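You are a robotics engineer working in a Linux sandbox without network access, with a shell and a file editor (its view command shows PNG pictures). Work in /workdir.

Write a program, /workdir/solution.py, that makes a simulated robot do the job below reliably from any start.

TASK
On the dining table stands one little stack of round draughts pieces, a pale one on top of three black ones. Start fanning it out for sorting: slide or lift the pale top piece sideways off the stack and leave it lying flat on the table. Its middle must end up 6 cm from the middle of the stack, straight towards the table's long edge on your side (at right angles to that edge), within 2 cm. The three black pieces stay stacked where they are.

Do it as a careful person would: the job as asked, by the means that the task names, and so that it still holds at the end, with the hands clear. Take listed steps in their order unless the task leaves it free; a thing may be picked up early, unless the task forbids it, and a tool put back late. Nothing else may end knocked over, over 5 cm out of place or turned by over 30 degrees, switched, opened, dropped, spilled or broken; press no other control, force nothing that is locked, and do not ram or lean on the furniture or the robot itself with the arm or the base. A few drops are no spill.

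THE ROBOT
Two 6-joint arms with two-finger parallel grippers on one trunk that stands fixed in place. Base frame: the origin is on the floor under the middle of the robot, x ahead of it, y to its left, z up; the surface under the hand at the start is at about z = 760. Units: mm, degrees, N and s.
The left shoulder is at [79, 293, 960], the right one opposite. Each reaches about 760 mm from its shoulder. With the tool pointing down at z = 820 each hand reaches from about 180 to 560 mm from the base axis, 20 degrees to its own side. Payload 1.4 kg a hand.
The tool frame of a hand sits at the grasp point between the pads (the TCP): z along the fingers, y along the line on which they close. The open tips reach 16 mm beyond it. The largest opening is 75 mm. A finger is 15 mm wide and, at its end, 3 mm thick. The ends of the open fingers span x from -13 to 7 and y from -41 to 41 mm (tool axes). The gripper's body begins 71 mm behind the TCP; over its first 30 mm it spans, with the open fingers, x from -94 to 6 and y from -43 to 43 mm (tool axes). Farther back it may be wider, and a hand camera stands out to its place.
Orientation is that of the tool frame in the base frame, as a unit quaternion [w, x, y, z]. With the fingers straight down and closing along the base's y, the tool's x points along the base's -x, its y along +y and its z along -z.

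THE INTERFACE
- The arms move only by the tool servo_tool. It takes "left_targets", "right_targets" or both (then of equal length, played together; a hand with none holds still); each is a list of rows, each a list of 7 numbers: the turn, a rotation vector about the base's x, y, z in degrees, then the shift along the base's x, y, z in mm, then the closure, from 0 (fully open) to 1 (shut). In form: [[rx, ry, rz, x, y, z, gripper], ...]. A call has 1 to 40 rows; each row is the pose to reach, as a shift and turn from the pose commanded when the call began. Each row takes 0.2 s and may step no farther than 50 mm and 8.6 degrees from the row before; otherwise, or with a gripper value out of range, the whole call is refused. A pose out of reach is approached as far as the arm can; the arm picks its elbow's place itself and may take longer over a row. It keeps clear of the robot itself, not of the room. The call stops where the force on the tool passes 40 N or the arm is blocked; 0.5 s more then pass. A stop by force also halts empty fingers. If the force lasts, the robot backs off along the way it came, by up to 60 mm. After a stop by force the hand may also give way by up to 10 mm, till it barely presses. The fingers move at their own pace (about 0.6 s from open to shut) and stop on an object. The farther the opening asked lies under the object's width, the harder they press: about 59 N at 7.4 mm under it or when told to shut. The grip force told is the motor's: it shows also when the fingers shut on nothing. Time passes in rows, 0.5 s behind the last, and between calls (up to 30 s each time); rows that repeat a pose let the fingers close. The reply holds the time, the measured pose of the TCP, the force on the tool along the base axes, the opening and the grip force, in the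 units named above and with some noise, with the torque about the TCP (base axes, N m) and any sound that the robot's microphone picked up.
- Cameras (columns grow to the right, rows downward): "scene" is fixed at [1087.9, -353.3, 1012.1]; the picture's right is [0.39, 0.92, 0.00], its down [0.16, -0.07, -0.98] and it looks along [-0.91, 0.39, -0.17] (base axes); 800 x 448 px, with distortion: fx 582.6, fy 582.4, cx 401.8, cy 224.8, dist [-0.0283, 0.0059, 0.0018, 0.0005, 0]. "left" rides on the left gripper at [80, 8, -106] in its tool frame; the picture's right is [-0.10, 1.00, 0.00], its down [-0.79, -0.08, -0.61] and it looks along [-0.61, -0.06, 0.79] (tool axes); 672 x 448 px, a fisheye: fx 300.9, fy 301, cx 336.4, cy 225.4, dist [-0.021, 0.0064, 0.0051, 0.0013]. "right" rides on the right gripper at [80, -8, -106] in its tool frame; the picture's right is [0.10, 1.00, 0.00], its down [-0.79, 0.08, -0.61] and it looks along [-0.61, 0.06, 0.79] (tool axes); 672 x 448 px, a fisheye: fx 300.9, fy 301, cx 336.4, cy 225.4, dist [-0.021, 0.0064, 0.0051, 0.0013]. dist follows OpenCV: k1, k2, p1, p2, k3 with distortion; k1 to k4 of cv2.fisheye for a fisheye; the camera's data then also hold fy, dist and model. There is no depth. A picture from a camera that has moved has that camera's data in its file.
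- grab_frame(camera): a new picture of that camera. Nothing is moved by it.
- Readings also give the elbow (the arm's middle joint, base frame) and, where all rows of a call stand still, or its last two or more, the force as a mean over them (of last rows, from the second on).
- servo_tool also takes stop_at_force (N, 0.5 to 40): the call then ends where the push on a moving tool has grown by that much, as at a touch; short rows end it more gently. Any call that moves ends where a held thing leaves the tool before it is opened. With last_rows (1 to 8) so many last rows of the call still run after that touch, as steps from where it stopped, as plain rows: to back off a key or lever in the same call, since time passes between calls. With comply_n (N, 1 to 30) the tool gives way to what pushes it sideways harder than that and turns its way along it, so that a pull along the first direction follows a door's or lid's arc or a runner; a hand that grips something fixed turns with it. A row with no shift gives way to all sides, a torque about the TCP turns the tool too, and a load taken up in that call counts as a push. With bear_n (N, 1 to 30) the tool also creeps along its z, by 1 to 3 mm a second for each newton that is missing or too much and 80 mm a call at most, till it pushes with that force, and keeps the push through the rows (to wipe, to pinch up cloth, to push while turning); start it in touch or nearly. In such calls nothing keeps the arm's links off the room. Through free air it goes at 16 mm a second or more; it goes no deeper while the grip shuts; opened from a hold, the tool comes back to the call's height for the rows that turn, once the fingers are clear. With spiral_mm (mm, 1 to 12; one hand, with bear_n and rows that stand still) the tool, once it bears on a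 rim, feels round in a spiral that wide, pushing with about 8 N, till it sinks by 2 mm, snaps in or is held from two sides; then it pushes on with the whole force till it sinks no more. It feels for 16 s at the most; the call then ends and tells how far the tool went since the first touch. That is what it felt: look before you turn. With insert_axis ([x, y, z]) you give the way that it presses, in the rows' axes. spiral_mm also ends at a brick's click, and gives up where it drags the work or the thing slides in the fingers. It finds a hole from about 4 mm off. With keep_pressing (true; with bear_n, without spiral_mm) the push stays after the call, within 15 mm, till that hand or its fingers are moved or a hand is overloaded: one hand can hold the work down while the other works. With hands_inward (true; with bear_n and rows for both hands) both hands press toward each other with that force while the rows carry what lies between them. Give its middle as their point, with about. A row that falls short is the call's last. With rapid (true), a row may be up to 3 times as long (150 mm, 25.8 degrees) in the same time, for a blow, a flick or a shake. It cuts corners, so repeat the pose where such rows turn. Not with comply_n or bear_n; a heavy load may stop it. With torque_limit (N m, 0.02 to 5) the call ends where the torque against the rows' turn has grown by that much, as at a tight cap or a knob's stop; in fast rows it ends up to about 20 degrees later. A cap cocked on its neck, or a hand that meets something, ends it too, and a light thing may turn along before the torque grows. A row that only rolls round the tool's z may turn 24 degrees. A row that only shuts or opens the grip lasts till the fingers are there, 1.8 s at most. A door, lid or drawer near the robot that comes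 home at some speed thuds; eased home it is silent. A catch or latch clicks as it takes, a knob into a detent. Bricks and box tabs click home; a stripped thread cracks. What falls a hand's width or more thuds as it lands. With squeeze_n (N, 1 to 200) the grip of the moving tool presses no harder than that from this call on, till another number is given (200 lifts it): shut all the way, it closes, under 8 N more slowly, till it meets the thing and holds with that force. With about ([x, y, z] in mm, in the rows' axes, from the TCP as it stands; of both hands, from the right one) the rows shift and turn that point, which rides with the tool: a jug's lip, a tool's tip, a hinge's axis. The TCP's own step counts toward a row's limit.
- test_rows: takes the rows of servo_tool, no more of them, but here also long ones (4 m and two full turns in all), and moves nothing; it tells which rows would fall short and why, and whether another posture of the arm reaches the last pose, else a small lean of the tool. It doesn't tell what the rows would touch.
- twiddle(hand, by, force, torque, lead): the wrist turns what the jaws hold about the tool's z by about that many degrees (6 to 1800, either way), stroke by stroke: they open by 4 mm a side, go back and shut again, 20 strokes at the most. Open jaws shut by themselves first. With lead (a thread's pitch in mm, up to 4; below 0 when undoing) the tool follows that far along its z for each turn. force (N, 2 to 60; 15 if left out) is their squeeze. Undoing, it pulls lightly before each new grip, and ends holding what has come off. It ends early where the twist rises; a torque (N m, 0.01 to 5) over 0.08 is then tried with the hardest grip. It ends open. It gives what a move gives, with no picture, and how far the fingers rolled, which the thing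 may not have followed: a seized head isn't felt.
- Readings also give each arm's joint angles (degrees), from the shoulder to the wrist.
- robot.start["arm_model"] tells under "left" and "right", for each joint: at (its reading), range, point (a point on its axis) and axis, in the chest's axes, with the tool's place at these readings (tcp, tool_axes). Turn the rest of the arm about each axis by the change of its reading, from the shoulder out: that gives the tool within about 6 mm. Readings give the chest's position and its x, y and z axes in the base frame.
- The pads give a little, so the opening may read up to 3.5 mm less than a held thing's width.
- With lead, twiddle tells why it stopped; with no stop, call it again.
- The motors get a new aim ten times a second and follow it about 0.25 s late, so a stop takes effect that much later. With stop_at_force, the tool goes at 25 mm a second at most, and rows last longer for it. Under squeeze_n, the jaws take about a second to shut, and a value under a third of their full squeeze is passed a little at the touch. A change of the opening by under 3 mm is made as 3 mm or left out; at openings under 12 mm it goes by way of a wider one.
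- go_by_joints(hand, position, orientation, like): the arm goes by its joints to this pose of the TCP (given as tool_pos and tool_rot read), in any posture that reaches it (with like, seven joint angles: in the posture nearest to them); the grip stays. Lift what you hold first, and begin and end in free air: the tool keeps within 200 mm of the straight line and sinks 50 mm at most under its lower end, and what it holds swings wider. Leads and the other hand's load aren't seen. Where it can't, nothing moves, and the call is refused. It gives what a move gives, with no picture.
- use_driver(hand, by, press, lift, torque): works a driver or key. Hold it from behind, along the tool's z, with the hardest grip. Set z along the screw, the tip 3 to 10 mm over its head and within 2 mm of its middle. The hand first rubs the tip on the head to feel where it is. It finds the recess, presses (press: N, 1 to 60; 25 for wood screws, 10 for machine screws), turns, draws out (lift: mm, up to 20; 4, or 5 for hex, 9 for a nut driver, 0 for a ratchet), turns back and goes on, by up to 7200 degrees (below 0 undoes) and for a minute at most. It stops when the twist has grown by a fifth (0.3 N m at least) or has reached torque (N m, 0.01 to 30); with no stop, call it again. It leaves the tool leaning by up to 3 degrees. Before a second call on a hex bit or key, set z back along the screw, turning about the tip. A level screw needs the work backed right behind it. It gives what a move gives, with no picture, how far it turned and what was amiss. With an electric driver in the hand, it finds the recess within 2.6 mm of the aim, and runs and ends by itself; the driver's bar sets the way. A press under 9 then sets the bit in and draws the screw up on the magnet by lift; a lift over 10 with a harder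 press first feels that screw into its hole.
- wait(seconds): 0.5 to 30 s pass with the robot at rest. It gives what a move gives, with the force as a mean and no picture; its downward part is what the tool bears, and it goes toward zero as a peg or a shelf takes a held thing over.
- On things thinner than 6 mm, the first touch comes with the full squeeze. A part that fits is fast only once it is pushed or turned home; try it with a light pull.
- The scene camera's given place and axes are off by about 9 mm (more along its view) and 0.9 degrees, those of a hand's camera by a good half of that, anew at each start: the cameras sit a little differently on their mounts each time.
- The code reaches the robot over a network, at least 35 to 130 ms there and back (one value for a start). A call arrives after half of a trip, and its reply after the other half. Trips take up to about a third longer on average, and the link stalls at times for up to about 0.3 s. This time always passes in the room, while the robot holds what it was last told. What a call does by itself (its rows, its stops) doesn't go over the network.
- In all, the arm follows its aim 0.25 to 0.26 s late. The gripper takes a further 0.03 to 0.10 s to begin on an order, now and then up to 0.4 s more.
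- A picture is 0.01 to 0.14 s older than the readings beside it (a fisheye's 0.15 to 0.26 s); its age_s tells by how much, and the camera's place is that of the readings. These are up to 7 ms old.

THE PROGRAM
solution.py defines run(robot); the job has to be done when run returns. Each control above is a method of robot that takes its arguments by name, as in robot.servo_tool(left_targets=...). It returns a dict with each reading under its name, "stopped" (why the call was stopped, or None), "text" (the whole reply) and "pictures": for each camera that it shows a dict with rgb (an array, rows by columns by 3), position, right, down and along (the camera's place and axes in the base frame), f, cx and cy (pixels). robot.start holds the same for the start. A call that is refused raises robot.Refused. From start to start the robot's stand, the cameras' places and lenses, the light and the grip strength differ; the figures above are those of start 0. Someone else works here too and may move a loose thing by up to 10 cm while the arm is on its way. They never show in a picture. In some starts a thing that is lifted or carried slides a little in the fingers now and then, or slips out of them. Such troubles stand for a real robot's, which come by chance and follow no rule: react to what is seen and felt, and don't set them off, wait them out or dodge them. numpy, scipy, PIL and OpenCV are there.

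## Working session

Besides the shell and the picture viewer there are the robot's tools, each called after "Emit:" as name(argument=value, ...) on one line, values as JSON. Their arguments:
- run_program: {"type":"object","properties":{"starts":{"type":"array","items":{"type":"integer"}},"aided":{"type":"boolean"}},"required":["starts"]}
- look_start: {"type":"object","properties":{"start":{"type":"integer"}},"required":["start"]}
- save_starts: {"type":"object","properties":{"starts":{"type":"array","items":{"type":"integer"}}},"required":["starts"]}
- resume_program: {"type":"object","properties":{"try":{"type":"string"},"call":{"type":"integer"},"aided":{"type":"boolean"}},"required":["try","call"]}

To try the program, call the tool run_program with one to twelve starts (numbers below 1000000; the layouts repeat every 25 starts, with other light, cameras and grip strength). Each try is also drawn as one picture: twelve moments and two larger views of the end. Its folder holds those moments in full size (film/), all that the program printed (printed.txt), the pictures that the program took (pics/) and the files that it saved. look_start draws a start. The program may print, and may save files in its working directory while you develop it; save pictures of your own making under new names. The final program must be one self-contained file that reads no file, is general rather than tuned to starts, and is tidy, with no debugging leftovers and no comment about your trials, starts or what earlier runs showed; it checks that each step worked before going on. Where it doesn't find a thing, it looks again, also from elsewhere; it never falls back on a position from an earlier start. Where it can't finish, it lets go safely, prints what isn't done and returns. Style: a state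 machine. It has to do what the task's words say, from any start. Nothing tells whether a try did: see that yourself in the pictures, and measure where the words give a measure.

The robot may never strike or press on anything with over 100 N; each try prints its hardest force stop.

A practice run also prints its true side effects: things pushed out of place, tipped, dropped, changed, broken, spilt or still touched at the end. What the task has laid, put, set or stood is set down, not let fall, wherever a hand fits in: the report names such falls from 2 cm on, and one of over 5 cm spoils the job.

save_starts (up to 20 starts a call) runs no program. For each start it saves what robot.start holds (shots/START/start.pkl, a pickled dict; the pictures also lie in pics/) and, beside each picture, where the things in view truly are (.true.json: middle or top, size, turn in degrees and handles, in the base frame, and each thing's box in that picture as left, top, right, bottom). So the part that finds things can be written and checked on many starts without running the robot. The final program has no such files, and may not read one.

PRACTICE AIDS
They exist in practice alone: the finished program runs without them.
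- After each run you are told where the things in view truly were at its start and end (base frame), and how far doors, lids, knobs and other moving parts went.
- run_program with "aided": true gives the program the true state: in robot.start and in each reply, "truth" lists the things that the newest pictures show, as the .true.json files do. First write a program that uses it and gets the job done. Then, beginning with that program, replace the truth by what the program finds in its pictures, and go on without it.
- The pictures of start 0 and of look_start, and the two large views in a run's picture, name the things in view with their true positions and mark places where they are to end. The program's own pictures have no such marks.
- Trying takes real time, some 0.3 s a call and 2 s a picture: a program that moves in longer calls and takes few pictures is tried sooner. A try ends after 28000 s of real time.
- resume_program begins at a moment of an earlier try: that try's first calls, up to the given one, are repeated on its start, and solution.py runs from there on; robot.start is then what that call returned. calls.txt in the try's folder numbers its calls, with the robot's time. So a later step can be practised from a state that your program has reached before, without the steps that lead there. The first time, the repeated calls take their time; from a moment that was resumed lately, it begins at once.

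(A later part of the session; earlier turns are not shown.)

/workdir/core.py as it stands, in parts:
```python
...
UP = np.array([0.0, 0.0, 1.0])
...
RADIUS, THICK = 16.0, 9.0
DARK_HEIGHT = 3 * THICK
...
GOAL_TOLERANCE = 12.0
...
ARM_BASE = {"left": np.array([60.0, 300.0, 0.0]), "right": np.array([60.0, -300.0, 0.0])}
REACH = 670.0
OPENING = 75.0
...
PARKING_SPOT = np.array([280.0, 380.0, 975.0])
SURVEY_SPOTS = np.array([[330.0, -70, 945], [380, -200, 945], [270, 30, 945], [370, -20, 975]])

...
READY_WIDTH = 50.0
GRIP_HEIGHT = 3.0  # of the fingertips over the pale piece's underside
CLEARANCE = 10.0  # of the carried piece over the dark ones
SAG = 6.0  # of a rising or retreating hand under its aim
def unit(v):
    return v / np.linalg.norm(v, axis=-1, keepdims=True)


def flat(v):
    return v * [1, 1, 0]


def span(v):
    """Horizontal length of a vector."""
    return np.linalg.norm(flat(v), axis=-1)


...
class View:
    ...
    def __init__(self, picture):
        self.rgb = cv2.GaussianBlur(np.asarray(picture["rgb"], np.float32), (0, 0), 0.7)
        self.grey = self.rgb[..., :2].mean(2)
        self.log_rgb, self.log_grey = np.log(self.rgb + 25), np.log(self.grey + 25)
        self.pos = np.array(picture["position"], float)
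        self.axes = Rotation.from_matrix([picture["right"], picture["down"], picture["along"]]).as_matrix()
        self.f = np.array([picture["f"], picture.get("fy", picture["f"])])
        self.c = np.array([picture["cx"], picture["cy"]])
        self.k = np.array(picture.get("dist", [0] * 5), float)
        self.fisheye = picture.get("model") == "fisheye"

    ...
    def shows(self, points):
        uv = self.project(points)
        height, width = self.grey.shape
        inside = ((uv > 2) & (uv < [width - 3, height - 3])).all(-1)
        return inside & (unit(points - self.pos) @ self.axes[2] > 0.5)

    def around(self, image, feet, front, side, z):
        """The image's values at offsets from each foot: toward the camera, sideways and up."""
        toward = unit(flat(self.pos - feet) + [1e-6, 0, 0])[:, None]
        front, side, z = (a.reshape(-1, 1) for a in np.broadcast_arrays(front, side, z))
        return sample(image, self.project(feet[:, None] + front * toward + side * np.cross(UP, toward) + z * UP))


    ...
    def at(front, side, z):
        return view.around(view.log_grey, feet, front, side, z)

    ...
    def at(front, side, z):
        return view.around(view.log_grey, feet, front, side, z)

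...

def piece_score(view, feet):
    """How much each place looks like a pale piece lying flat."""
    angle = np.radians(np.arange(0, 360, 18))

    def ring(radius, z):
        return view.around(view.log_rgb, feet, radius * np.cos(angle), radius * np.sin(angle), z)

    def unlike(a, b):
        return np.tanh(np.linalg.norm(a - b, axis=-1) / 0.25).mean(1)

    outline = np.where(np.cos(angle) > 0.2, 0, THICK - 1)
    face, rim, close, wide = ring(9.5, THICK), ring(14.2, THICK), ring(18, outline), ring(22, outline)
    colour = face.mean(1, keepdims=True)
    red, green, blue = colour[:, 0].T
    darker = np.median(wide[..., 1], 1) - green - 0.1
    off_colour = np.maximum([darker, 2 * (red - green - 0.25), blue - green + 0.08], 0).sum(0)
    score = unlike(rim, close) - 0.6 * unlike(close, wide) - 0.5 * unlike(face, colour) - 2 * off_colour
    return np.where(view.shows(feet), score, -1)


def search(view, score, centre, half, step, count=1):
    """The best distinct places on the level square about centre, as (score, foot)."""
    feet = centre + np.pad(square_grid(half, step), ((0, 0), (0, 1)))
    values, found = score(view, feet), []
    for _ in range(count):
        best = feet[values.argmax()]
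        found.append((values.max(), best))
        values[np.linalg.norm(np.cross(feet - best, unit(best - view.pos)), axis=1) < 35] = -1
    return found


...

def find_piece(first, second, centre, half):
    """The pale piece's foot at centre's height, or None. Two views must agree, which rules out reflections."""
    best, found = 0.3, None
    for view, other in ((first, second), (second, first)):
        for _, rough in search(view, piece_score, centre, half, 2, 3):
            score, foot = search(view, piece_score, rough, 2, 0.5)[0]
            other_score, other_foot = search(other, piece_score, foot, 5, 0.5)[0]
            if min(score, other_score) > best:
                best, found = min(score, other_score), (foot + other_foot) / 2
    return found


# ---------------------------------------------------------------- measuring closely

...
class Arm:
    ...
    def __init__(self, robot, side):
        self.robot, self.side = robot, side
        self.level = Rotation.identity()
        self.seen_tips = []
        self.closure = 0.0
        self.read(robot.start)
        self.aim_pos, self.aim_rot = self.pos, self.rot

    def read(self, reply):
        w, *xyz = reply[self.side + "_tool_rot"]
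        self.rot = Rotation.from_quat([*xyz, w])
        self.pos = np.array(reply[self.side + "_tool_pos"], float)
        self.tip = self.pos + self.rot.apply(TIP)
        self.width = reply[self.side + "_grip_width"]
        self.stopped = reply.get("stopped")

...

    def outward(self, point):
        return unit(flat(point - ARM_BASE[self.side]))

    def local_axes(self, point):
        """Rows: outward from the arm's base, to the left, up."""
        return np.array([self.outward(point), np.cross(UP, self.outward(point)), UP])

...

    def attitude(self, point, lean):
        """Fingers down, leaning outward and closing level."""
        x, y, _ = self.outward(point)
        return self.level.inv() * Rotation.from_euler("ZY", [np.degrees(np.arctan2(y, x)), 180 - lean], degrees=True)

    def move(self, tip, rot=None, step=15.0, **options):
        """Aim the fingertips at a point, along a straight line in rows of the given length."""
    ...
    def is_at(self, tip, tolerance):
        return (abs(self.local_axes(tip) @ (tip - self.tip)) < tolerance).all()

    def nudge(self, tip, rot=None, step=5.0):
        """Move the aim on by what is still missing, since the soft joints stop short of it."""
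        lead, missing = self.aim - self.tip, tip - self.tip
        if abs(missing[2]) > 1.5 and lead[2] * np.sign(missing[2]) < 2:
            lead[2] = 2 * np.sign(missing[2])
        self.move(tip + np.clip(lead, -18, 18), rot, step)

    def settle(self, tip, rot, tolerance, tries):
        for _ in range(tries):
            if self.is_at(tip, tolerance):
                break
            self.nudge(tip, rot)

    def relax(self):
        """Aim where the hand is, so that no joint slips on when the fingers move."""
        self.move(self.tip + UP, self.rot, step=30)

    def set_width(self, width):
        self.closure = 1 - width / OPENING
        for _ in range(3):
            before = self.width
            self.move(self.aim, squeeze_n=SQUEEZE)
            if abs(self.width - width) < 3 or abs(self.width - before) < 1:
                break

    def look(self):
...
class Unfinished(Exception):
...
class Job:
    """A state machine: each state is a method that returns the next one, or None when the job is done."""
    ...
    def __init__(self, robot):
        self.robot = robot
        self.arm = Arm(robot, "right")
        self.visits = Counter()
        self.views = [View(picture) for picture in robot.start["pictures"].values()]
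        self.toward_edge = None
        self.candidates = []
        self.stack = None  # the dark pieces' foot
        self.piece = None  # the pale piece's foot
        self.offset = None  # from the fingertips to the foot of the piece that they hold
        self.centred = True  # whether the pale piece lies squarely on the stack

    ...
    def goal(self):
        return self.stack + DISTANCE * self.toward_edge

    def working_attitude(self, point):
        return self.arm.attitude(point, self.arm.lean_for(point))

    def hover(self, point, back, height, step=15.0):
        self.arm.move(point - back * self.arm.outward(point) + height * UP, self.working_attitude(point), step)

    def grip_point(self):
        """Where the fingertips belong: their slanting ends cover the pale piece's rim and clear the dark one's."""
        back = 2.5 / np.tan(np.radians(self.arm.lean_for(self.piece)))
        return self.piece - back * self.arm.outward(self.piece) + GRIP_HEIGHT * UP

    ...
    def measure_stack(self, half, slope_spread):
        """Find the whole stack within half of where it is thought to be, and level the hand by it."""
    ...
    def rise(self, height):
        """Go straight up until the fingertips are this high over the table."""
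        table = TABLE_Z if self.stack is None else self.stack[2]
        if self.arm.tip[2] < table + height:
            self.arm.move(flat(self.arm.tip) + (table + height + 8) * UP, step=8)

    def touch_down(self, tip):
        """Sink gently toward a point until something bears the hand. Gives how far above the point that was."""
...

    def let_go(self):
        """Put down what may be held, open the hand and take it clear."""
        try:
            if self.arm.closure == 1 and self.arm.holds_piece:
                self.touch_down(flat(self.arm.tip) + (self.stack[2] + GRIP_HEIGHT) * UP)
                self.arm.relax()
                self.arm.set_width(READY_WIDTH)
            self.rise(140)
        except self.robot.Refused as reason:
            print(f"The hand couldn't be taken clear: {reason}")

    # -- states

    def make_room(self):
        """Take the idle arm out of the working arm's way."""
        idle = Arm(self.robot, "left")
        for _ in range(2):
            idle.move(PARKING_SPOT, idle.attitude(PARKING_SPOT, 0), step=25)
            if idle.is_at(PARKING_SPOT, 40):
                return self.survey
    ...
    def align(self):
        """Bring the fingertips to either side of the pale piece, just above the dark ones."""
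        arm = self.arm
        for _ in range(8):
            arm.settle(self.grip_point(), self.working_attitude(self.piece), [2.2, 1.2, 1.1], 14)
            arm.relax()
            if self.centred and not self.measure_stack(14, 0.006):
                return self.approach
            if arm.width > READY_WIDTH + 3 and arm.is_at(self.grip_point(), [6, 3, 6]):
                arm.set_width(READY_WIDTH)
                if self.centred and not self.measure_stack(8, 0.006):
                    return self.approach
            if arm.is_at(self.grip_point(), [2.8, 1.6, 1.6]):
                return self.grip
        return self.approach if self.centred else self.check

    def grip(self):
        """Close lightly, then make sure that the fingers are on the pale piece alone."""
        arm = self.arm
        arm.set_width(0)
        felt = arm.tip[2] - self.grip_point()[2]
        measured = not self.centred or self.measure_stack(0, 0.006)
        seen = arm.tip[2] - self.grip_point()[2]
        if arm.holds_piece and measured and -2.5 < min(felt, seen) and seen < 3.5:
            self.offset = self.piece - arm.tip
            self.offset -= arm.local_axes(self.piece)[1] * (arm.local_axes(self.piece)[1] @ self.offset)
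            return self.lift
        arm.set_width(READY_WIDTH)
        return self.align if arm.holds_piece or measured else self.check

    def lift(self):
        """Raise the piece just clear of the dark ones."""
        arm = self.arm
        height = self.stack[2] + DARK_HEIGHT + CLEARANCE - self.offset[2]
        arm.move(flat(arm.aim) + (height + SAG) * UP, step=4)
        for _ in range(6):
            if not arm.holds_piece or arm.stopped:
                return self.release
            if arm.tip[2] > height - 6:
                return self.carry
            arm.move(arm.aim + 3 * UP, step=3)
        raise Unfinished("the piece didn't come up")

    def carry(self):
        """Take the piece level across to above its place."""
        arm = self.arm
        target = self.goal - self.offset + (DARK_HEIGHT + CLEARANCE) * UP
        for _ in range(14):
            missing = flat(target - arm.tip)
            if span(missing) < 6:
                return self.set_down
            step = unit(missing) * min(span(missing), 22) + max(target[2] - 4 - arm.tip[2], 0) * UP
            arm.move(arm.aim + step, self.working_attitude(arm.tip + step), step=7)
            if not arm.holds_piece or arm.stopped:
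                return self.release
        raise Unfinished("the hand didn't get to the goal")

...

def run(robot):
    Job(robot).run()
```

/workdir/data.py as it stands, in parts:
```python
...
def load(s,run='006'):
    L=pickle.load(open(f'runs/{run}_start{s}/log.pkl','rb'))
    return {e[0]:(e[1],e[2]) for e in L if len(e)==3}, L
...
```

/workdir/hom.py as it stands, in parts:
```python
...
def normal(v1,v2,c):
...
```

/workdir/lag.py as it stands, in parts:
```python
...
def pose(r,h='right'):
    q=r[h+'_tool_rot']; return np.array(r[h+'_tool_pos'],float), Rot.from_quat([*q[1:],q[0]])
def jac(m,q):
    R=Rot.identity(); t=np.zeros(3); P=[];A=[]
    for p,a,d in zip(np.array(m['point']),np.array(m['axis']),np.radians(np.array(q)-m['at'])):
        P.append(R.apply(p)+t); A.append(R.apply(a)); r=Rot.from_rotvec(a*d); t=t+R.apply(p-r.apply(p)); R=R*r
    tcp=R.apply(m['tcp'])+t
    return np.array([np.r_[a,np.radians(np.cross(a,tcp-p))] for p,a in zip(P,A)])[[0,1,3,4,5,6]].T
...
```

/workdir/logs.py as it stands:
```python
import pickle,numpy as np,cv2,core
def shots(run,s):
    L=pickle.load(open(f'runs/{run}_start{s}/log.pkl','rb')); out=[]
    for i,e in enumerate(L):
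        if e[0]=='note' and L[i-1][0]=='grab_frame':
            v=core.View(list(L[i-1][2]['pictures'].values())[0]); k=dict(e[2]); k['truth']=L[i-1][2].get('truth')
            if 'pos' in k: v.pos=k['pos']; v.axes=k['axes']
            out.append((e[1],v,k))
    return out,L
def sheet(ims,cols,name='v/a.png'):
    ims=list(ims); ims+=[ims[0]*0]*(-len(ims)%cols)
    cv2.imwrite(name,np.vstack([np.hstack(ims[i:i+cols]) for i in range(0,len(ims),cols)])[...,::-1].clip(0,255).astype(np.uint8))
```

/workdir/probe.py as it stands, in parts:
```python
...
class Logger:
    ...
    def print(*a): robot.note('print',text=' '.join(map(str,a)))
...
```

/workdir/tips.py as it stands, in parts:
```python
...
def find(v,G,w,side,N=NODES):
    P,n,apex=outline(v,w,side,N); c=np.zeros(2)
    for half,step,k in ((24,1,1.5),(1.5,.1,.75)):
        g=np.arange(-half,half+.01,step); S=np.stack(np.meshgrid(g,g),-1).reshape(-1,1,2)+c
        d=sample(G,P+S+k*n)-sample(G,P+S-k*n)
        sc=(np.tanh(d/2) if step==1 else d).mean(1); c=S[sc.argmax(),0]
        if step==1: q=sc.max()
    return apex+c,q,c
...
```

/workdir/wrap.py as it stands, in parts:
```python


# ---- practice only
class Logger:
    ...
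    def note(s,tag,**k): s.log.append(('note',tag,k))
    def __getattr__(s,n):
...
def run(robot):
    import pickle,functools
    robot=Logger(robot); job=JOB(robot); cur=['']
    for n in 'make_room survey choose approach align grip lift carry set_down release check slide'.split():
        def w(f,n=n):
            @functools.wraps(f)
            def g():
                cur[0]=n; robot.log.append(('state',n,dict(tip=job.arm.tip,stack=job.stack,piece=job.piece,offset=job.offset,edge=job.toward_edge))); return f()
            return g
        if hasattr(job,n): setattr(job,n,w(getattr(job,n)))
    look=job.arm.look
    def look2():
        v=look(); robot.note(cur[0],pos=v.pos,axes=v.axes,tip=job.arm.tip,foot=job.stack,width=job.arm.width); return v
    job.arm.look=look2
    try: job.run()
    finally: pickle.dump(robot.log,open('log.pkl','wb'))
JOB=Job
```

View /workdir/v/a.png

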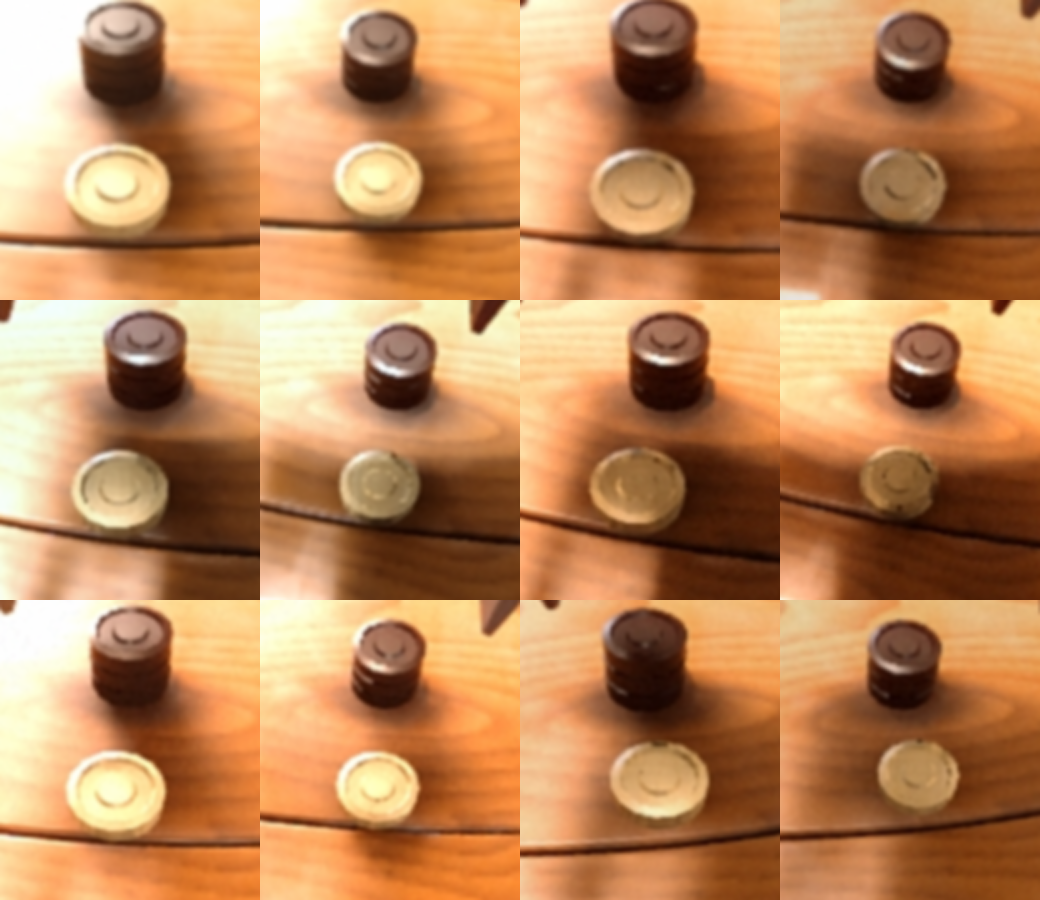

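```bash
cd /workdir && cat > ev11.py <<'E'
from logs import *
from core import *
import os
np.set_printoptions(precision=2,suppress=True,linewidth=200)
def parts(view,feet):
    angle = np.radians(np.arange(0, 360, 18))
    def ring(radius, z): return view.around(view.log_rgb, feet, radius * np.cos(angle), radius * np.sin(angle), z)
    def unlike(a, b): return np.tanh(np.linalg.norm(a - b, axis=-1) / 0.25).mean(1)
    outline = np.where(np.cos(angle) > 0.2, 0, THICK - 1)
    face, rim, close, wide = ring(9.5, THICK), ring(14.2, THICK), ring(18, outline), ring(22, outline)
    colour = face.mean(1, keepdims=True); r,g,b = colour[:, 0].T; R,G,B=np.median(wide,1).T
    return np.c_[unlike(rim, close),unlike(close, wide),unlike(face, colour),g-G,r-g,R-G,g-b,G-B]
def views():
    for run,s in [('008',s) for s in range(2,14) if s!=9]+[('010',s) for s in (0,1,2,9)]+[('011',s) for s in range(14,26)]:
        S,L=shots(run,s)
        for t,v,k in S:
            if t in('check','c1','c2'): yield run,s,v,k
if __name__=='__main__':
  for run,s,v,k in views():
    if run=='008': continue
    sc,d=search(v,dark_score,k['foot'],20,.5)[0]
    ps,p=search(v,lambda v,f:parts(v,f)[:,:3]@[1,-.6,-.5],d+[-41,-41,0],8,.5)[0]
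    print(s,'%.2f %.2f'%(ps,piece_score(v,p[None])[0]),parts(v,p[None])[0])
E
python ev11.py
```

```text
0 0.60 0.60 [1.   0.51 0.19 0.78 0.18 0.49 0.34 0.41]
0 0.62 0.62 [1.   0.49 0.18 0.8  0.23 0.53 0.34 0.6 ]
1 0.48 0.48 [0.99 0.56 0.34 0.95 0.12 0.46 0.28 0.38]
1 0.52 0.52 [1.   0.52 0.32 0.76 0.16 0.43 0.32 0.52]
2 0.44 0.44 [0.89 0.61 0.17 0.38 0.13 0.42 0.33 0.38]
2 0.57 0.56 [1.   0.54 0.2  0.68 0.25 0.53 0.36 0.52]
9 0.49 0.49 [0.94 0.5  0.31 0.76 0.1  0.43 0.28 0.42]
9 0.62 0.62 [0.99 0.42 0.24 0.67 0.13 0.43 0.32 0.46]
14 0.28 0.28 [0.84 0.6  0.41 0.21 0.24 0.32 0.33 0.36]
14 0.54 0.54 [0.98 0.56 0.21 0.6  0.24 0.55 0.36 0.49]
14 0.53 0.48 [0.91 0.5  0.17 0.26 0.05 0.3  0.06 0.35]
14 0.52 0.48 [0.93 0.48 0.24 0.27 0.04 0.31 0.06 0.34]
15 0.30 0.30 [0.97 0.61 0.61 0.47 0.14 0.36 0.28 0.35]
15 0.39 0.39 [0.93 0.56 0.41 0.4  0.16 0.41 0.32 0.48]
15 0.47 0.32 [ 0.77  0.42  0.11  0.16 -0.06  0.09  0.01  0.19]
15 0.41 0.26 [0.66 0.4  0.02 0.06 0.   0.06 0.   0.2 ]
15 0.52 0.40 [0.79 0.39 0.08 0.08 0.   0.08 0.02 0.17]
15 0.34 0.18 [ 0.48  0.22  0.02 -0.    0.    0.    0.    0.02]
15 0.65 0.53 [ 0.95  0.43  0.08  0.29 -0.04  0.23  0.02  0.28]
15 0.61 0.48 [ 0.89  0.41  0.06  0.14 -0.03  0.1   0.01  0.22]
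16 0.51 0.51 [0.99 0.46 0.42 0.78 0.18 0.43 0.32 0.36]
16 0.59 0.59 [1.   0.48 0.24 0.73 0.18 0.51 0.33 0.54]
17 0.38 0.19 [0.98 0.65 0.43 0.29 0.3  0.48 0.47 0.45]
17 0.36 0.12 [0.91 0.56 0.43 0.33 0.31 0.52 0.49 0.5 ]
17 0.52 0.47 [0.9  0.46 0.22 0.17 0.   0.18 0.06 0.32]
17 0.58 0.51 [0.91 0.45 0.13 0.2  0.   0.2  0.04 0.31]
18 0.44 0.44 [0.99 0.5  0.51 0.46 0.19 0.32 0.31 0.31]
18 0.61 0.61 [1.   0.47 0.2  0.51 0.19 0.44 0.31 0.51]
19 0.45 0.45 [1.   0.68 0.27 0.58 0.14 0.37 0.25 0.37]
19 0.58 0.58 [1.   0.5  0.23 0.5  0.17 0.39 0.26 0.47]
20 0.46 0.46 [1.   0.64 0.31 0.59 0.22 0.42 0.32 0.41]
20 0.61 0.61 [1.   0.48 0.21 0.6  0.22 0.48 0.35 0.51]
21 0.44 0.44 [0.99 0.58 0.42 0.58 0.08 0.44 0.3  0.46]
21 0.62 0.62 [1.   0.49 0.17 0.73 0.1  0.52 0.33 0.52]
22 0.46 0.46 [0.99 0.55 0.4  0.51 0.2  0.4  0.3  0.35]
22 0.61 0.61 [1.   0.54 0.13 0.5  0.16 0.4  0.3  0.51]
23 0.45 0.45 [0.99 0.51 0.46 0.45 0.21 0.43 0.34 0.47]
23 0.62 0.62 [0.99 0.55 0.08 0.43 0.22 0.43 0.35 0.51]
24 0.52 0.52 [1.   0.59 0.25 0.67 0.15 0.41 0.32 0.39]
24 0.58 0.58 [1.   0.52 0.22 0.69 0.22 0.5  0.35 0.5 ]
25 0.41 0.41 [0.98 0.56 0.48 0.8  0.22 0.5  0.36 0.6 ]
25 0.62 0.62 [0.99 0.51 0.13 0.58 0.24 0.44 0.4  0.51]
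```

```bash
cd /workdir && cat > ev12.py <<'E'
from ev11 import *
def mk(kind):
    def score(view,feet):
        angle = np.radians(np.arange(0, 360, 18))
        def ring(radius, z): return view.around(view.log_rgb, feet, radius * np.cos(angle), radius * np.sin(angle), z)
        outline = np.where(np.cos(angle) > 0.2, 0, THICK - 1)
        if kind==0: return piece_score(view,feet)
        pale=np.array([-0.5,1,0.5])
        face, rim, close, wide = ring(9.5, THICK), ring(14.2, THICK), ring(17.8, outline), ring(21.4, outline)
        step=(rim-close)@pale; outer=(close-wide)@pale
        col=face.mean(1); r,g,b=col.T
        if kind==1: s=np.tanh((step-abs(outer))/0.1).mean(1)
        if kind==2: s=np.tanh((step-0.5*abs(outer))/0.1).mean(1)-0.5*np.tanh(abs((face-col[:,None])@pale)/0.25).mean(1)
        if kind==3: s=np.tanh((step-np.maximum(outer,0))/0.1).mean(1)-0.5*np.tanh(abs((face-col[:,None])@pale)/0.25).mean(1)
        if kind==4: s=np.tanh(np.minimum(step-np.maximum(outer,0),(face-wide)@pale)/0.1).mean(1)
        if kind==5: s=np.tanh(np.minimum(step-np.maximum(outer,0),(face-wide)@pale)/0.1).mean(1)-0.5*np.tanh(abs((face-col[:,None])@pale)/0.25).mean(1)
        return np.where(view.shows(feet),s,-1)
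    return score
if __name__=='__main__':
  R={k:[] for k in range(6)}
  for run,s,v,k in views():
    sc,d=search(v,dark_score,k['foot'],20,.5)[0]; line='%s %2d'%(run,s)
    for kind in R:
        f=mk(kind); ps,p=search(v,f,d+[-41,-41,0],8,.5)[0]
        fs=[search(v,f,q,2,.5)[0] for _,q in search(v,f,d+[-41,-41,0],130,2,4) if span(q-p)>14]; fs=max(fs,key=lambda x:x[0])
        R[kind].append((ps,fs[0])); line+=' | %.2f %.2f'%(ps,fs[0])
    if min(R[k][-1][0]-R[k][-1][1] for k in R)<.15: print(line)
  for k in R:
    a=np.array(R[k]); print(k,np.percentile(a[:,0],[0,5,10,25,50]),np.percentile(a[:,1],[50,75,90,100]),np.percentile(a[:,0]-a[:,1],[0,5,10,25,50]))
E
time python ev12.py
```

```text
008  6 | 0.37 0.23 | 1.00 0.46 | 0.83 0.40 | 0.83 0.41 | 1.00 0.40 | 0.83 0.36
008  7 | 0.41 0.27 | 1.00 0.38 | 0.86 0.36 | 0.85 0.40 | 1.00 0.43 | 0.85 0.30
008  7 | 0.41 0.29 | 0.98 0.33 | 0.80 0.34 | 0.79 0.36 | 0.85 0.38 | 0.66 0.28
008 10 | 0.56 0.37 | 1.00 0.62 | 0.88 0.75 | 0.88 0.59 | 1.00 0.62 | 0.87 0.59
008 11 | 0.43 0.29 | 1.00 0.43 | 0.85 0.41 | 0.85 0.37 | 1.00 0.42 | 0.85 0.34
008 13 | 0.55 0.49 | 1.00 0.85 | 0.92 0.86 | 0.92 0.80 | 0.99 0.86 | 0.92 0.80
010  1 | 0.48 0.34 | 1.00 0.46 | 0.86 0.46 | 0.86 0.45 | 0.97 0.48 | 0.82 0.44
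010  2 | 0.44 0.30 | 1.00 0.48 | 0.79 0.40 | 0.78 0.46 | 0.93 0.51 | 0.70 0.32
011 14 | 0.28 0.29 | 1.00 0.41 | 0.80 0.41 | 0.80 0.44 | 0.80 0.48 | 0.58 0.34
011 15 | 0.30 0.35 | 1.00 0.44 | 0.79 0.41 | 0.78 0.40 | 0.86 0.53 | 0.62 0.35
011 15 | 0.39 0.33 | 0.78 0.51 | 0.71 0.60 | 0.63 0.43 | 0.72 0.47 | 0.50 0.35
011 15 | 0.32 0.29 | 0.81 0.48 | 0.83 0.48 | 0.77 0.42 | 0.81 0.49 | 0.77 0.37
011 15 | 0.26 0.31 | 0.65 0.47 | 0.74 0.46 | 0.70 0.41 | 0.65 0.48 | 0.65 0.39
011 15 | 0.40 0.33 | 0.87 0.41 | 0.89 0.46 | 0.89 0.44 | 0.88 0.45 | 0.85 0.43
011 15 | 0.18 0.27 | 0.25 0.45 | 0.40 0.39 | 0.39 0.34 | 0.27 0.41 | 0.26 0.27
011 17 | 0.19 0.32 | 0.99 0.43 | 0.86 0.41 | 0.86 0.41 | 0.97 0.45 | 0.82 0.31
011 17 | 0.13 0.32 | 0.91 0.61 | 0.78 0.63 | 0.78 0.57 | 0.38 0.63 | 0.24 0.57
011 19 | 0.45 0.31 | 1.00 0.48 | 0.88 0.41 | 0.88 0.42 | 1.00 0.52 | 0.88 0.33
011 20 | 0.46 0.33 | 1.00 0.47 | 0.93 0.41 | 0.91 0.40 | 0.99 0.49 | 0.89 0.35
011 21 | 0.44 0.29 | 1.00 0.46 | 0.82 0.38 | 0.81 0.38 | 0.99 0.50 | 0.80 0.31
011 22 | 0.46 0.31 | 1.00 0.50 | 0.87 0.41 | 0.86 0.42 | 0.98 0.51 | 0.84 0.31
011 23 | 0.45 0.30 | 1.00 0.50 | 0.85 0.44 | 0.85 0.44 | 0.71 0.52 | 0.54 0.34
011 25 | 0.41 0.34 | 1.00 0.59 | 0.84 0.42 | 0.83 0.45 | 0.99 0.52 | 0.81 0.32
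0 [0.13 0.26 0.34 0.44 0.49] [0.29 0.31 0.33 0.49] [-0.2  -0.05  0.04  0.14  0.2 ]
1 [0.25 0.82 0.95 0.99 1.  ] [0.48 0.55 0.58 0.85] [-0.19  0.27  0.34  0.44  0.5 ]
2 [0.4  0.78 0.8  0.85 0.89] [0.43 0.5  0.63 0.86] [0.02 0.13 0.22 0.38 0.44]
3 [0.39 0.77 0.79 0.85 0.88] [0.43 0.45 0.53 0.8 ] [0.04 0.22 0.29 0.4  0.44]
4 [0.27 0.71 0.82 0.96 0.99] [0.5  0.55 0.6  0.86] [-0.25  0.18  0.29  0.41  0.46]
5 [0.24 0.54 0.65 0.83 0.88] [0.36 0.43 0.53 0.8 ] [-0.32  0.16  0.26  0.38  0.48]
real	1m7.429s
user	1m8.842s
sys	0m0.779s
```

```bash
cd /workdir && python - <<'E'
s=open('core.py').read()
a=s.index("def piece_score(view, feet):"); b=s.index("def search(")
s=s[:a]+'''def piece_score(view, feet):
    """How much each place looks like a pale piece lying flat: an even face with a sharp rim all round."""
    angle = np.radians(np.arange(0, 360, 18))

    def ring(radius, z):
        return view.around(view.paleness, feet, radius * np.cos(angle), radius * np.sin(angle), z)

    outline = np.where(np.cos(angle) > 0.2, 0, THICK - 1)
    face, rim, close, wide = ring(9.5, THICK), ring(14.2, THICK), ring(17.8, outline), ring(21.4, outline)
    sharp = np.tanh((rim - close - np.maximum(close - wide, 0)) / 0.1).mean(1)
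    uneven = np.tanh(abs(face - face.mean(1, keepdims=True)) / 0.25).mean(1)
    return np.where(view.shows(feet), sharp - uneven / 2, -1)


'''+s[b:]
s=s.replace("""        self.log_rgb, self.log_grey = np.log(self.rgb + 25), np.log(self.grey + 25)
""","""        self.log_rgb, self.log_grey = np.log(self.rgb + 25), np.log(self.grey + 25)
        self.paleness = self.log_rgb @ np.float32([-0.5, 1, 0.5])
""")
s=s.replace("best, found = 0.3, None","best, found = 0.6, None")
open('core.py','w').write(s)
E
cat > ev13.py <<'E'
from logs import *
from core import *
np.set_printoptions(precision=1,suppress=True,linewidth=200)
def bottom(view,feet):
    a=np.radians(np.arange(-50,51,20)); at=lambda r,z:view.around(view.log_grey,feet,r*np.cos(a),r*np.sin(a),z)
    return at(18.5,0)-at(16,2.5)
for run,s in [('008',s) for s in range(2,14)]+[('010',s) for s in (0,1,2,9)]+[('011',s) for s in range(14,26)]:
    S,L=shots(run,s); V=[(v,k) for t,v,k in S if t in('check','c1','c2')][:2]; line='%s %2d'%(run,s); foot=V[0][1]['foot']
    for v,k in V:
        sc,d=search(v,dark_score,foot,20,.5)[0]; ax=unit(flat(foot-v.pos)); 
        line+=' | %.2f %5.1f b%.2f'%(sc,ax@(d-foot),np.tanh(bottom(v,d[None])/.3).mean()); v.pos=v.pos+foot-d
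        line+=' top %.2f'%search(v,piece_score,foot+27*UP,20,1)[0][0]
    p=find_piece(V[0][0],V[1][0],foot-[42,42,0],130); q=find_piece(V[0][0],V[1][0],foot+27*UP,20)
    print(line,None if p is None else p-foot,q)
E
python ev13.py
```

```text
008  2 | 0.88  -2.1 b0.87 top 0.24 | 0.81  -2.1 b0.93 top 0.15 [-41.8 -43.5   0. ] None
008  3 | 0.90  -2.5 b0.78 top 0.13 | 0.85  -4.0 b0.83 top 0.14 [-41.8 -41.    0. ] None
008  4 | 0.89  -1.3 b0.87 top 0.26 | 0.85  -3.6 b0.83 top 0.19 [-36.8 -46.2   0. ] None
008  5 | 0.92  -0.4 b0.91 top 0.25 | 0.90  -0.7 b0.95 top 0.20 [-42.8 -40.8   0. ] None
008  6 | 0.88  -3.9 b0.58 top 0.21 | 0.82  -7.2 b0.70 top 0.21 [-38.8 -42.    0. ] None
008  7 | 0.88  -0.7 b0.96 top 0.26 | 0.79  -0.3 b0.96 top 0.18 [-37.8 -40.2   0. ] None
008  8 | 0.84   0.3 b0.68 top 0.26 | 0.79   1.8 b0.94 top 0.21 [-42.8 -45.8   0. ] None
008  9 | 0.79 -11.9 b0.47 top 0.35 | 0.71 -11.3 b0.43 top 0.34 [-38.  -29.8   0. ] None
008 10 | 0.82  -4.1 b0.92 top 0.23 | 0.76  -5.3 b0.87 top 0.26 [-43.8 -40.2   0. ] None
008 11 | 0.87  -3.4 b0.78 top 0.19 | 0.77  -5.2 b0.86 top 0.19 [-38.8 -43.2   0. ] None
008 12 | 0.90   1.5 b0.81 top 0.26 | 0.87   0.1 b0.96 top 0.17 [-44.5 -40.8   0. ] None
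008 13 | 0.79  -3.6 b0.83 top 0.23 | 0.79  -6.0 b0.81 top 0.26 [-41.5 -38.8   0. ] None
010  0 | 0.87  -1.5 b0.63 top 0.32 | 0.89   0.6 b0.77 top 0.18 [-42.2 -42.    0. ] None
010  1 | 0.82  -2.5 b0.81 top 0.30 | 0.83  -1.7 b0.87 top 0.25 [-39.2 -43.8   0. ] None
010  2 | 0.87  -2.6 b0.78 top 0.22 | 0.85  -1.2 b0.97 top 0.16 [-43.5 -41.2   0. ] None
010  9 | 0.77  -3.5 b0.87 top 0.33 | 0.79  -6.5 b0.91 top 0.16 [-43.8 -36.    0. ] None
011 14 | 0.90  -0.9 b0.91 top 0.28 | 0.84  -1.9 b0.93 top 0.15 [-43.  -39.5   0. ] None
011 15 | 0.91   1.7 b0.97 top 0.28 | 0.87   2.2 b0.97 top 0.24 [-42.2 -41.5   0. ] None
011 16 | 0.88  -2.2 b0.85 top 0.28 | 0.81  -1.9 b0.93 top 0.15 [-41.8 -39.5   0. ] None
011 17 | 0.92  -2.2 b0.97 top 0.31 | 0.89  -2.9 b0.96 top 0.25 [-41.2 -40.    0. ] None
011 18 | 0.85  -0.0 b0.86 top 0.24 | 0.84  -0.1 b0.96 top 0.16 [-44.2 -39.2   0. ] None
011 19 | 0.87  -1.2 b0.90 top 0.26 | 0.86  -1.0 b0.94 top 0.23 [-45.2 -38.8   0. ] None
011 20 | 0.88  -3.8 b0.92 top 0.21 | 0.84  -3.6 b0.91 top 0.35 [-42. -40.   0.] None
011 21 | 0.83  -2.0 b0.82 top 0.23 | 0.81  -2.1 b0.96 top 0.17 [-46.  -39.5   0. ] None
011 22 | 0.90  -1.0 b0.93 top 0.28 | 0.81  -1.7 b0.92 top 0.22 [-42.8 -39.8   0. ] None
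011 23 | 0.88  -2.4 b0.91 top 0.22 | 0.86  -1.0 b0.95 top 0.25 [-38.8 -42.8   0. ] None
011 24 | 0.82  -0.5 b0.85 top 0.23 | 0.87  -1.0 b0.96 top 0.25 [-42.5 -41.5   0. ] None
011 25 | 0.94  -2.1 b0.89 top 0.30 | 0.91  -1.4 b0.95 top 0.28 [-37.  -39.5   0. ] None
```

```bash
cd /workdir && cat > simlag.py <<'E'
from lag import *
import core
L=pickle.load(open('runs/011_start17/log.pkl','rb')); m=L[0][2]['arm_model']['right']
calls=[e for e in L if e[0]=='servo_tool']; r=calls[15][2]; J=jac(m,r['right_joint angles']); p,R=pose(r)
t=R.apply(core.TIP); J[3:]+=np.cross(np.radians(J[:3].T),t).T
ax=core.unit(core.flat(p-core.ARM_BASE['right'])); A=np.array([ax,np.cross(core.UP,ax),core.UP]); J[3:]=A@J[3:]; Ji=np.linalg.inv(J)
print(J[3:])
def sim(rule,rng):
    b=np.array([.2,.8,.65,.55,.4,.2])*rng.uniform(.75,1.3,6); c0=np.array([.05,.1,0,.1,0,0])+rng.normal(0,.12,6)
    q=Ji@np.r_[0,0,0,rng.normal(0,3),rng.normal(0,3),22]; cmd=q-c0-b*np.array([0,-1,0,0,0,0]); aim=(J@cmd)[3:]; worst=0; mem={}
    for i in range(60):
        tip=(J@q)[3:]
        if i>1: worst=max(worst,abs(tip[2]))
        if (abs(tip)<[2.2,1.2,1.1]).all(): return i,worst
        aim=rule(aim,tip,mem); cmd=Ji@np.r_[0,0,0,aim]+c0; d=q-cmd
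        slip=abs(d)>b; q=np.where(slip,cmd+np.sign(d)*b*np.concatenate([rng.uniform(.7,1,2),rng.uniform(.3,1,4)]),q)
    return 60,worst
def old(aim,tip,mem):
    lead=aim-tip; ms=-tip
    if abs(ms[2])>1.5 and lead[2]*np.sign(ms[2])<2: lead[2]=2*np.sign(ms[2])
    return np.clip(lead,-18,18)
def gain(g):
    return lambda aim,tip,mem: aim-tip*np.where(abs(tip)>10,1,g)
def gmin(g,mn):
    return lambda aim,tip,mem: aim-np.where(abs(tip)>10,tip,np.where(abs(tip)>[1.5,.8,.8],np.sign(tip)*np.maximum(abs(tip)*g,mn),0))
for n,rule in [('old',old)]+[('g%s'%g,gain(np.array(g))) for g in (1,.8,.6,.4,[.5,1,1],[.5,1,.7],[.3,1,.7],[.3,.8,1])]+[('gm',gmin(.5,1)),('gm',gmin(np.array([.3,.7,.7]),1))]:
    rng=np.random.default_rng(0); a=np.array([sim(rule,rng) for _ in range(1500)]); print(n,np.percentile(a[:,0],[25,50,75,90,99]),np.percentile(a[:,1],[50,90,99]))
E
python simlag.py
```

```text
[[-0.  -2.6 -5.8 -4.3  0.  -0. ]
 [ 9.4 -0.  -0.  -0.  -3.2  0.9]
 [ 0.  -9.  -5.7 -1.5  0.  -0. ]]
old [ 1.  2.  6. 11. 33.] [ 0.7  7.8 11.7]
g1 [ 1.  2.  4.  8. 23.] [0.6 4.9 7.5]
g0.8 [ 2.  2.  5.  9. 20.] [1.  4.2 6. ]
g0.6 [ 2.  3.  6. 10. 22.] [1.3 4.2 5.9]
g0.4 [ 3.   4.   8.2 13.  26. ] [2.  4.4 6.4]
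g[0.5, 1, 1] [ 1.  2.  5. 11. 33.] [0.7 4.3 6.4]
g[0.5, 1, 0.7] [ 1.  2.  6. 11. 25.] [0.8 4.2 6.3]
g[0.3, 1, 0.7] [ 1.  2.  7. 11. 30.] [0.9 4.2 6.1]
g[0.3, 0.8, 1] [ 2.   3.   7.  17.1 60. ] [1.4 4.7 6.7]
gm [ 2.  3.  8. 13. 32.] [1.1 4.4 6.2]
gm [ 2.  3.  7. 13. 30.] [1.3 4.3 6.2]
```

```bash
cd /workdir && python - <<'E'
s=open('core.py').read()
def rep(old,new):
    global s
    assert s.count(old)==1,(s.count(old),old)
    s=s.replace(old,new)
def between(a,b,new):
    global s
    i=s.index(a); j=s.index(b,i); s=s[:i]+new+s[j:]
between("def find_piece(","# ---------------------------------------------------------------- measuring closely",'''def find(views, score, centre, half):
    """The best place at centre's height, or None. Two views must agree on it, which rules out reflections."""
    best, found = 0.6, None
    for view, other in (views, views[::-1]):
        for _, rough in search(view, score, centre, half, 2, 3):
            value, foot = search(view, score, rough, 2, 0.5)[0]
            other_value, other_foot = search(other, score, foot, 8, 0.5)[0]
            if min(value, other_value) > best:
                best, found = min(value, other_value), (foot + other_foot) / 2
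    return found


''')
rep('''        self.closure = 0.0
''','''        self.closure = 0.0
        self.swing = 0.0  # of the hand's heading from straight outward
''')
between("    def outward(self, point):","    def attitude(",'''    def heading(self, point):
        return Rotation.from_euler("z", self.swing, degrees=True).apply(unit(flat(point - ARM_BASE[self.side])))

    def local_axes(self, point):
        """Rows: ahead of the hand, to its left, up."""
        return np.array([self.heading(point), np.cross(UP, self.heading(point)), UP])

    def lean_for(self, point):
        """How far the fingers must lean ahead to reach the table at this point."""
        return np.clip((span(point - ARM_BASE[self.side]) - 400) / 6 / np.cos(np.radians(self.swing)), 25, 45)

''')
s=s.replace("arm.outward(","arm.heading(").replace("self.outward(","self.heading(")
rep("leaning outward and closing level","leaning ahead and closing level")
between("    def nudge(","    def relax(",'''    def settle(self, tip, rot, tolerance):
        """Move the aim on by what is still missing, since the soft joints stop short of it."""
        for _ in range(14):
            if self.is_at(tip, tolerance):
                break
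            self.move(tip + np.clip(self.aim + 0.8 * (tip - self.tip) - tip, -18, 18), rot, step=5)

''')
rep("[2.2, 1.2, 1.1], 14)","[2.2, 1.2, 1.1])")
rep('''        self.offset = None  # from''','''        self.offset = -GRIP_HEIGHT * UP  # from''')
between("    def let_go(self):","    # -- states",'''    def still_holds(self):
        if self.arm.stopped:
            self.arm.set_width(0)
        return self.arm.holds_piece

    def room_beside_stack(self, swing):
        """The gap between the dark pieces and fingers that straddle the pale one with this swing of the hand."""
        to_stack = Rotation.from_euler("z", self.arm.swing - swing, degrees=True).apply(self.stack - self.piece)
        ahead, aside, _ = self.arm.local_axes(self.piece) @ to_stack
        return np.hypot(max(ahead - 11, -22 - ahead, 0), max(abs(aside) - READY_WIDTH / 2 - 8, 0)) - RADIUS

    def look_twice(self, point):
        """Two pictures of a point on the table, from different spots."""
        arm, views = self.arm, []
        for offset, less_lean in (([0, -15, 75], 5), ([-15, 20, 115], 10)):
            spot = point + offset @ arm.local_axes(point)
            arm.move(spot, arm.attitude(spot, arm.lean_for(spot) - less_lean))
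            views.append(arm.look())
        return views

    def let_go(self):
        """Put down what may be held, open the hand and take it clear."""
        arm = self.arm
        try:
            if arm.closure == 1 and self.still_holds():
                foot = flat(arm.tip + self.offset) + self.stack[2] * UP
                if span(foot - self.stack) < 2.5 * RADIUS:
                    foot = self.stack + DARK_HEIGHT * UP
                self.touch_down(foot - self.offset)
                arm.relax()
                arm.set_width(READY_WIDTH)
            self.rise(140)
        except self.robot.Refused as reason:
            print(f"The hand couldn't be taken clear: {reason}")

''')
between("    def grip(self):","def run(robot)",'''    def grip(self):
        """Close lightly, then make sure that the fingers are on the pale piece alone."""
        arm = self.arm
        arm.set_width(0)
        felt = arm.tip[2] - self.grip_point()[2]
        measured = not self.centred or self.measure_stack(0, 0.006)
        seen = arm.tip[2] - self.grip_point()[2]
        if arm.holds_piece and measured and -2.5 < min(felt, seen) and seen < 3.5:
            axes = arm.local_axes(self.piece)
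            self.offset = (axes @ (self.piece - arm.tip) * [1, 0, 1]) @ axes
            return self.lift
        arm.set_width(READY_WIDTH)
        return self.align if self.centred else self.check

    def lift(self):
        """Raise the piece just clear of the dark ones."""
        arm = self.arm
        height = self.stack[2] + DARK_HEIGHT + CLEARANCE - self.offset[2]
        arm.move(flat(arm.aim) + (height + SAG) * UP, step=4)
        for _ in range(6):
            if not self.still_holds():
                return self.release
            if arm.tip[2] > height - 6:
                return self.carry
            arm.move(arm.aim + 3 * UP, step=3)
        raise Unfinished("the piece didn't come up")

    def carry(self):
        """Take the piece level across to above its place."""
        arm = self.arm
        if arm.swing:
            self.offset = Rotation.from_euler("z", -arm.swing, degrees=True).apply(self.offset)
            arm.swing = 0.0
            arm.move(arm.aim, self.working_attitude(arm.tip))
        target = self.goal - self.offset + (DARK_HEIGHT + CLEARANCE) * UP
        for _ in range(20):
            if not self.still_holds():
                return self.release
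            missing = flat(target - arm.tip)
            if span(missing) < 6:
                return self.set_down
            step = unit(missing) * min(span(missing), 22) + max(target[2] - 4 - arm.tip[2], 0) * UP
            arm.move(arm.aim + step, self.working_attitude(arm.tip + step), step=7)
        raise Unfinished("the hand didn't get to the goal")

    def set_down(self):
        """Lower the piece until the table bears it."""
        too_high = self.touch_down(self.goal - self.offset) > 12
        return self.lift if too_high and self.still_holds() else self.release

    def release(self):
        """Open the fingers where they are and draw them up."""
        arm = self.arm
        arm.relax()
        arm.set_width(READY_WIDTH)
        if arm.width < READY_WIDTH - 5:
            return self.release
        return self.check

    def check(self):
        """With the hand clear, look where the pale piece and the dark ones lie, if need be from several spots."""
        arm, darks_seen = self.arm, False
        self.rise(55)
        arm.swing = 0.0
        arm.set_width(OPENING)
        for shift in CHECK_SHIFTS:
            point = self.goal + shift @ arm.local_axes(self.goal)
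            views = self.look_twice(point)
            self.piece, self.centred = find(views, piece_score, self.stack + DARK_HEIGHT * UP, 20), False
            if self.piece is not None:
                return self.pick_up
            darks = find(views, dark_score, self.stack, 16)
            if darks is None:
                darks = find(views, dark_score, self.stack, 120)
            self.piece = None if darks is None else find(views, piece_score, point, 130)
            darks_seen |= darks is not None
            if self.piece is not None:
                return self.judge(darks)
        if darks_seen:
            raise Unfinished("the pale piece isn't to be seen lying flat")
        return self.survey

    def judge(self, darks):
        """Finish if all is as asked; otherwise go on to put the pale piece right."""
        drift = darks - self.stack
        if span(drift) > 20:  # the dark pieces have been moved
            self.stack = darks
        elif drift @ self.arm.heading(darks) < -8.5:  # a lower top seems nearer
            raise Unfinished("the dark pieces don't stand three high")
        else:
            self.piece = self.piece - drift
        miss = span(self.piece - self.goal)
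        if miss > GOAL_TOLERANCE:
            return self.pick_up
        print(f"Done: the pale piece lies flat, {span(self.piece - self.stack):.0f} mm from the stack "
              f"and {miss:.0f} mm from its goal.")
        return None

    def pick_up(self):
        """Straddle a pale piece that lies astray, on the table or askew on the stack."""
        arm = self.arm
        on_table = self.piece[2] < self.stack[2] + THICK
        if span(self.piece - ARM_BASE["right"]) > REACH:
            raise Unfinished("the pale piece lies out of reach")
        if on_table:
            arm.swing = max((0, 20, -20, 40, -40, 60, -60), key=lambda swing: min(self.room_beside_stack(swing), 4))
        self.hover(flat(self.piece) + self.stack[2] * UP, 5, 48)
        score, self.piece = search(arm.look(), piece_score, self.piece, 15, 0.5)[0]
        if score < 0.45:
            return self.check
        arm.set_width(READY_WIDTH)
        if not on_table:
            return self.align
        arm.settle(self.grip_point() + 14 * UP, self.working_attitude(self.piece), [3, 2, 4])
        if self.touch_down(self.grip_point()) > 3:
            return self.check
        arm.relax()
        self.piece[2] = arm.tip[2] - GRIP_HEIGHT
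        return self.grip


''')
rep("SURVEY_SPOTS =","CHECK_SHIFTS = np.array([[0, 0, 0], [-90, 0, 0], [-20, -110, 0], [-20, 110, 0], [60, 0, 0]])\nSURVEY_SPOTS =")
open('core.py','w').write(s)
w=open('wrap.py').read().replace("check slide","check pick_up")
open('wrap.py','w').write(w)
E
cat > drop.py <<'E'

class Dropper(Job):
    dropped=False
    def carry(self):
        if self.dropped: return Job.carry(self)
        self.dropped=True; arm=self.arm
        import zlib
        d=DISTS[zlib.crc32(np.ascontiguousarray(self.robot.start['pictures']['scene']['rgb']).tobytes())%len(DISTS)]
        arm.move(arm.aim+self.toward_edge*d,step=7)
        print('DROP at',(arm.tip+self.offset-self.stack).round(1),round(float(span(arm.tip+self.offset-self.stack)),1))
        arm.set_width(42); arm.stopped='drop'
        return self.release
JOB=Dropper
DISTS=[8,14,17,20,24,28,34]
E
cat core.py wrap.py drop.py > solution.py; python -c "import solution"
```

```text
(no output)
```

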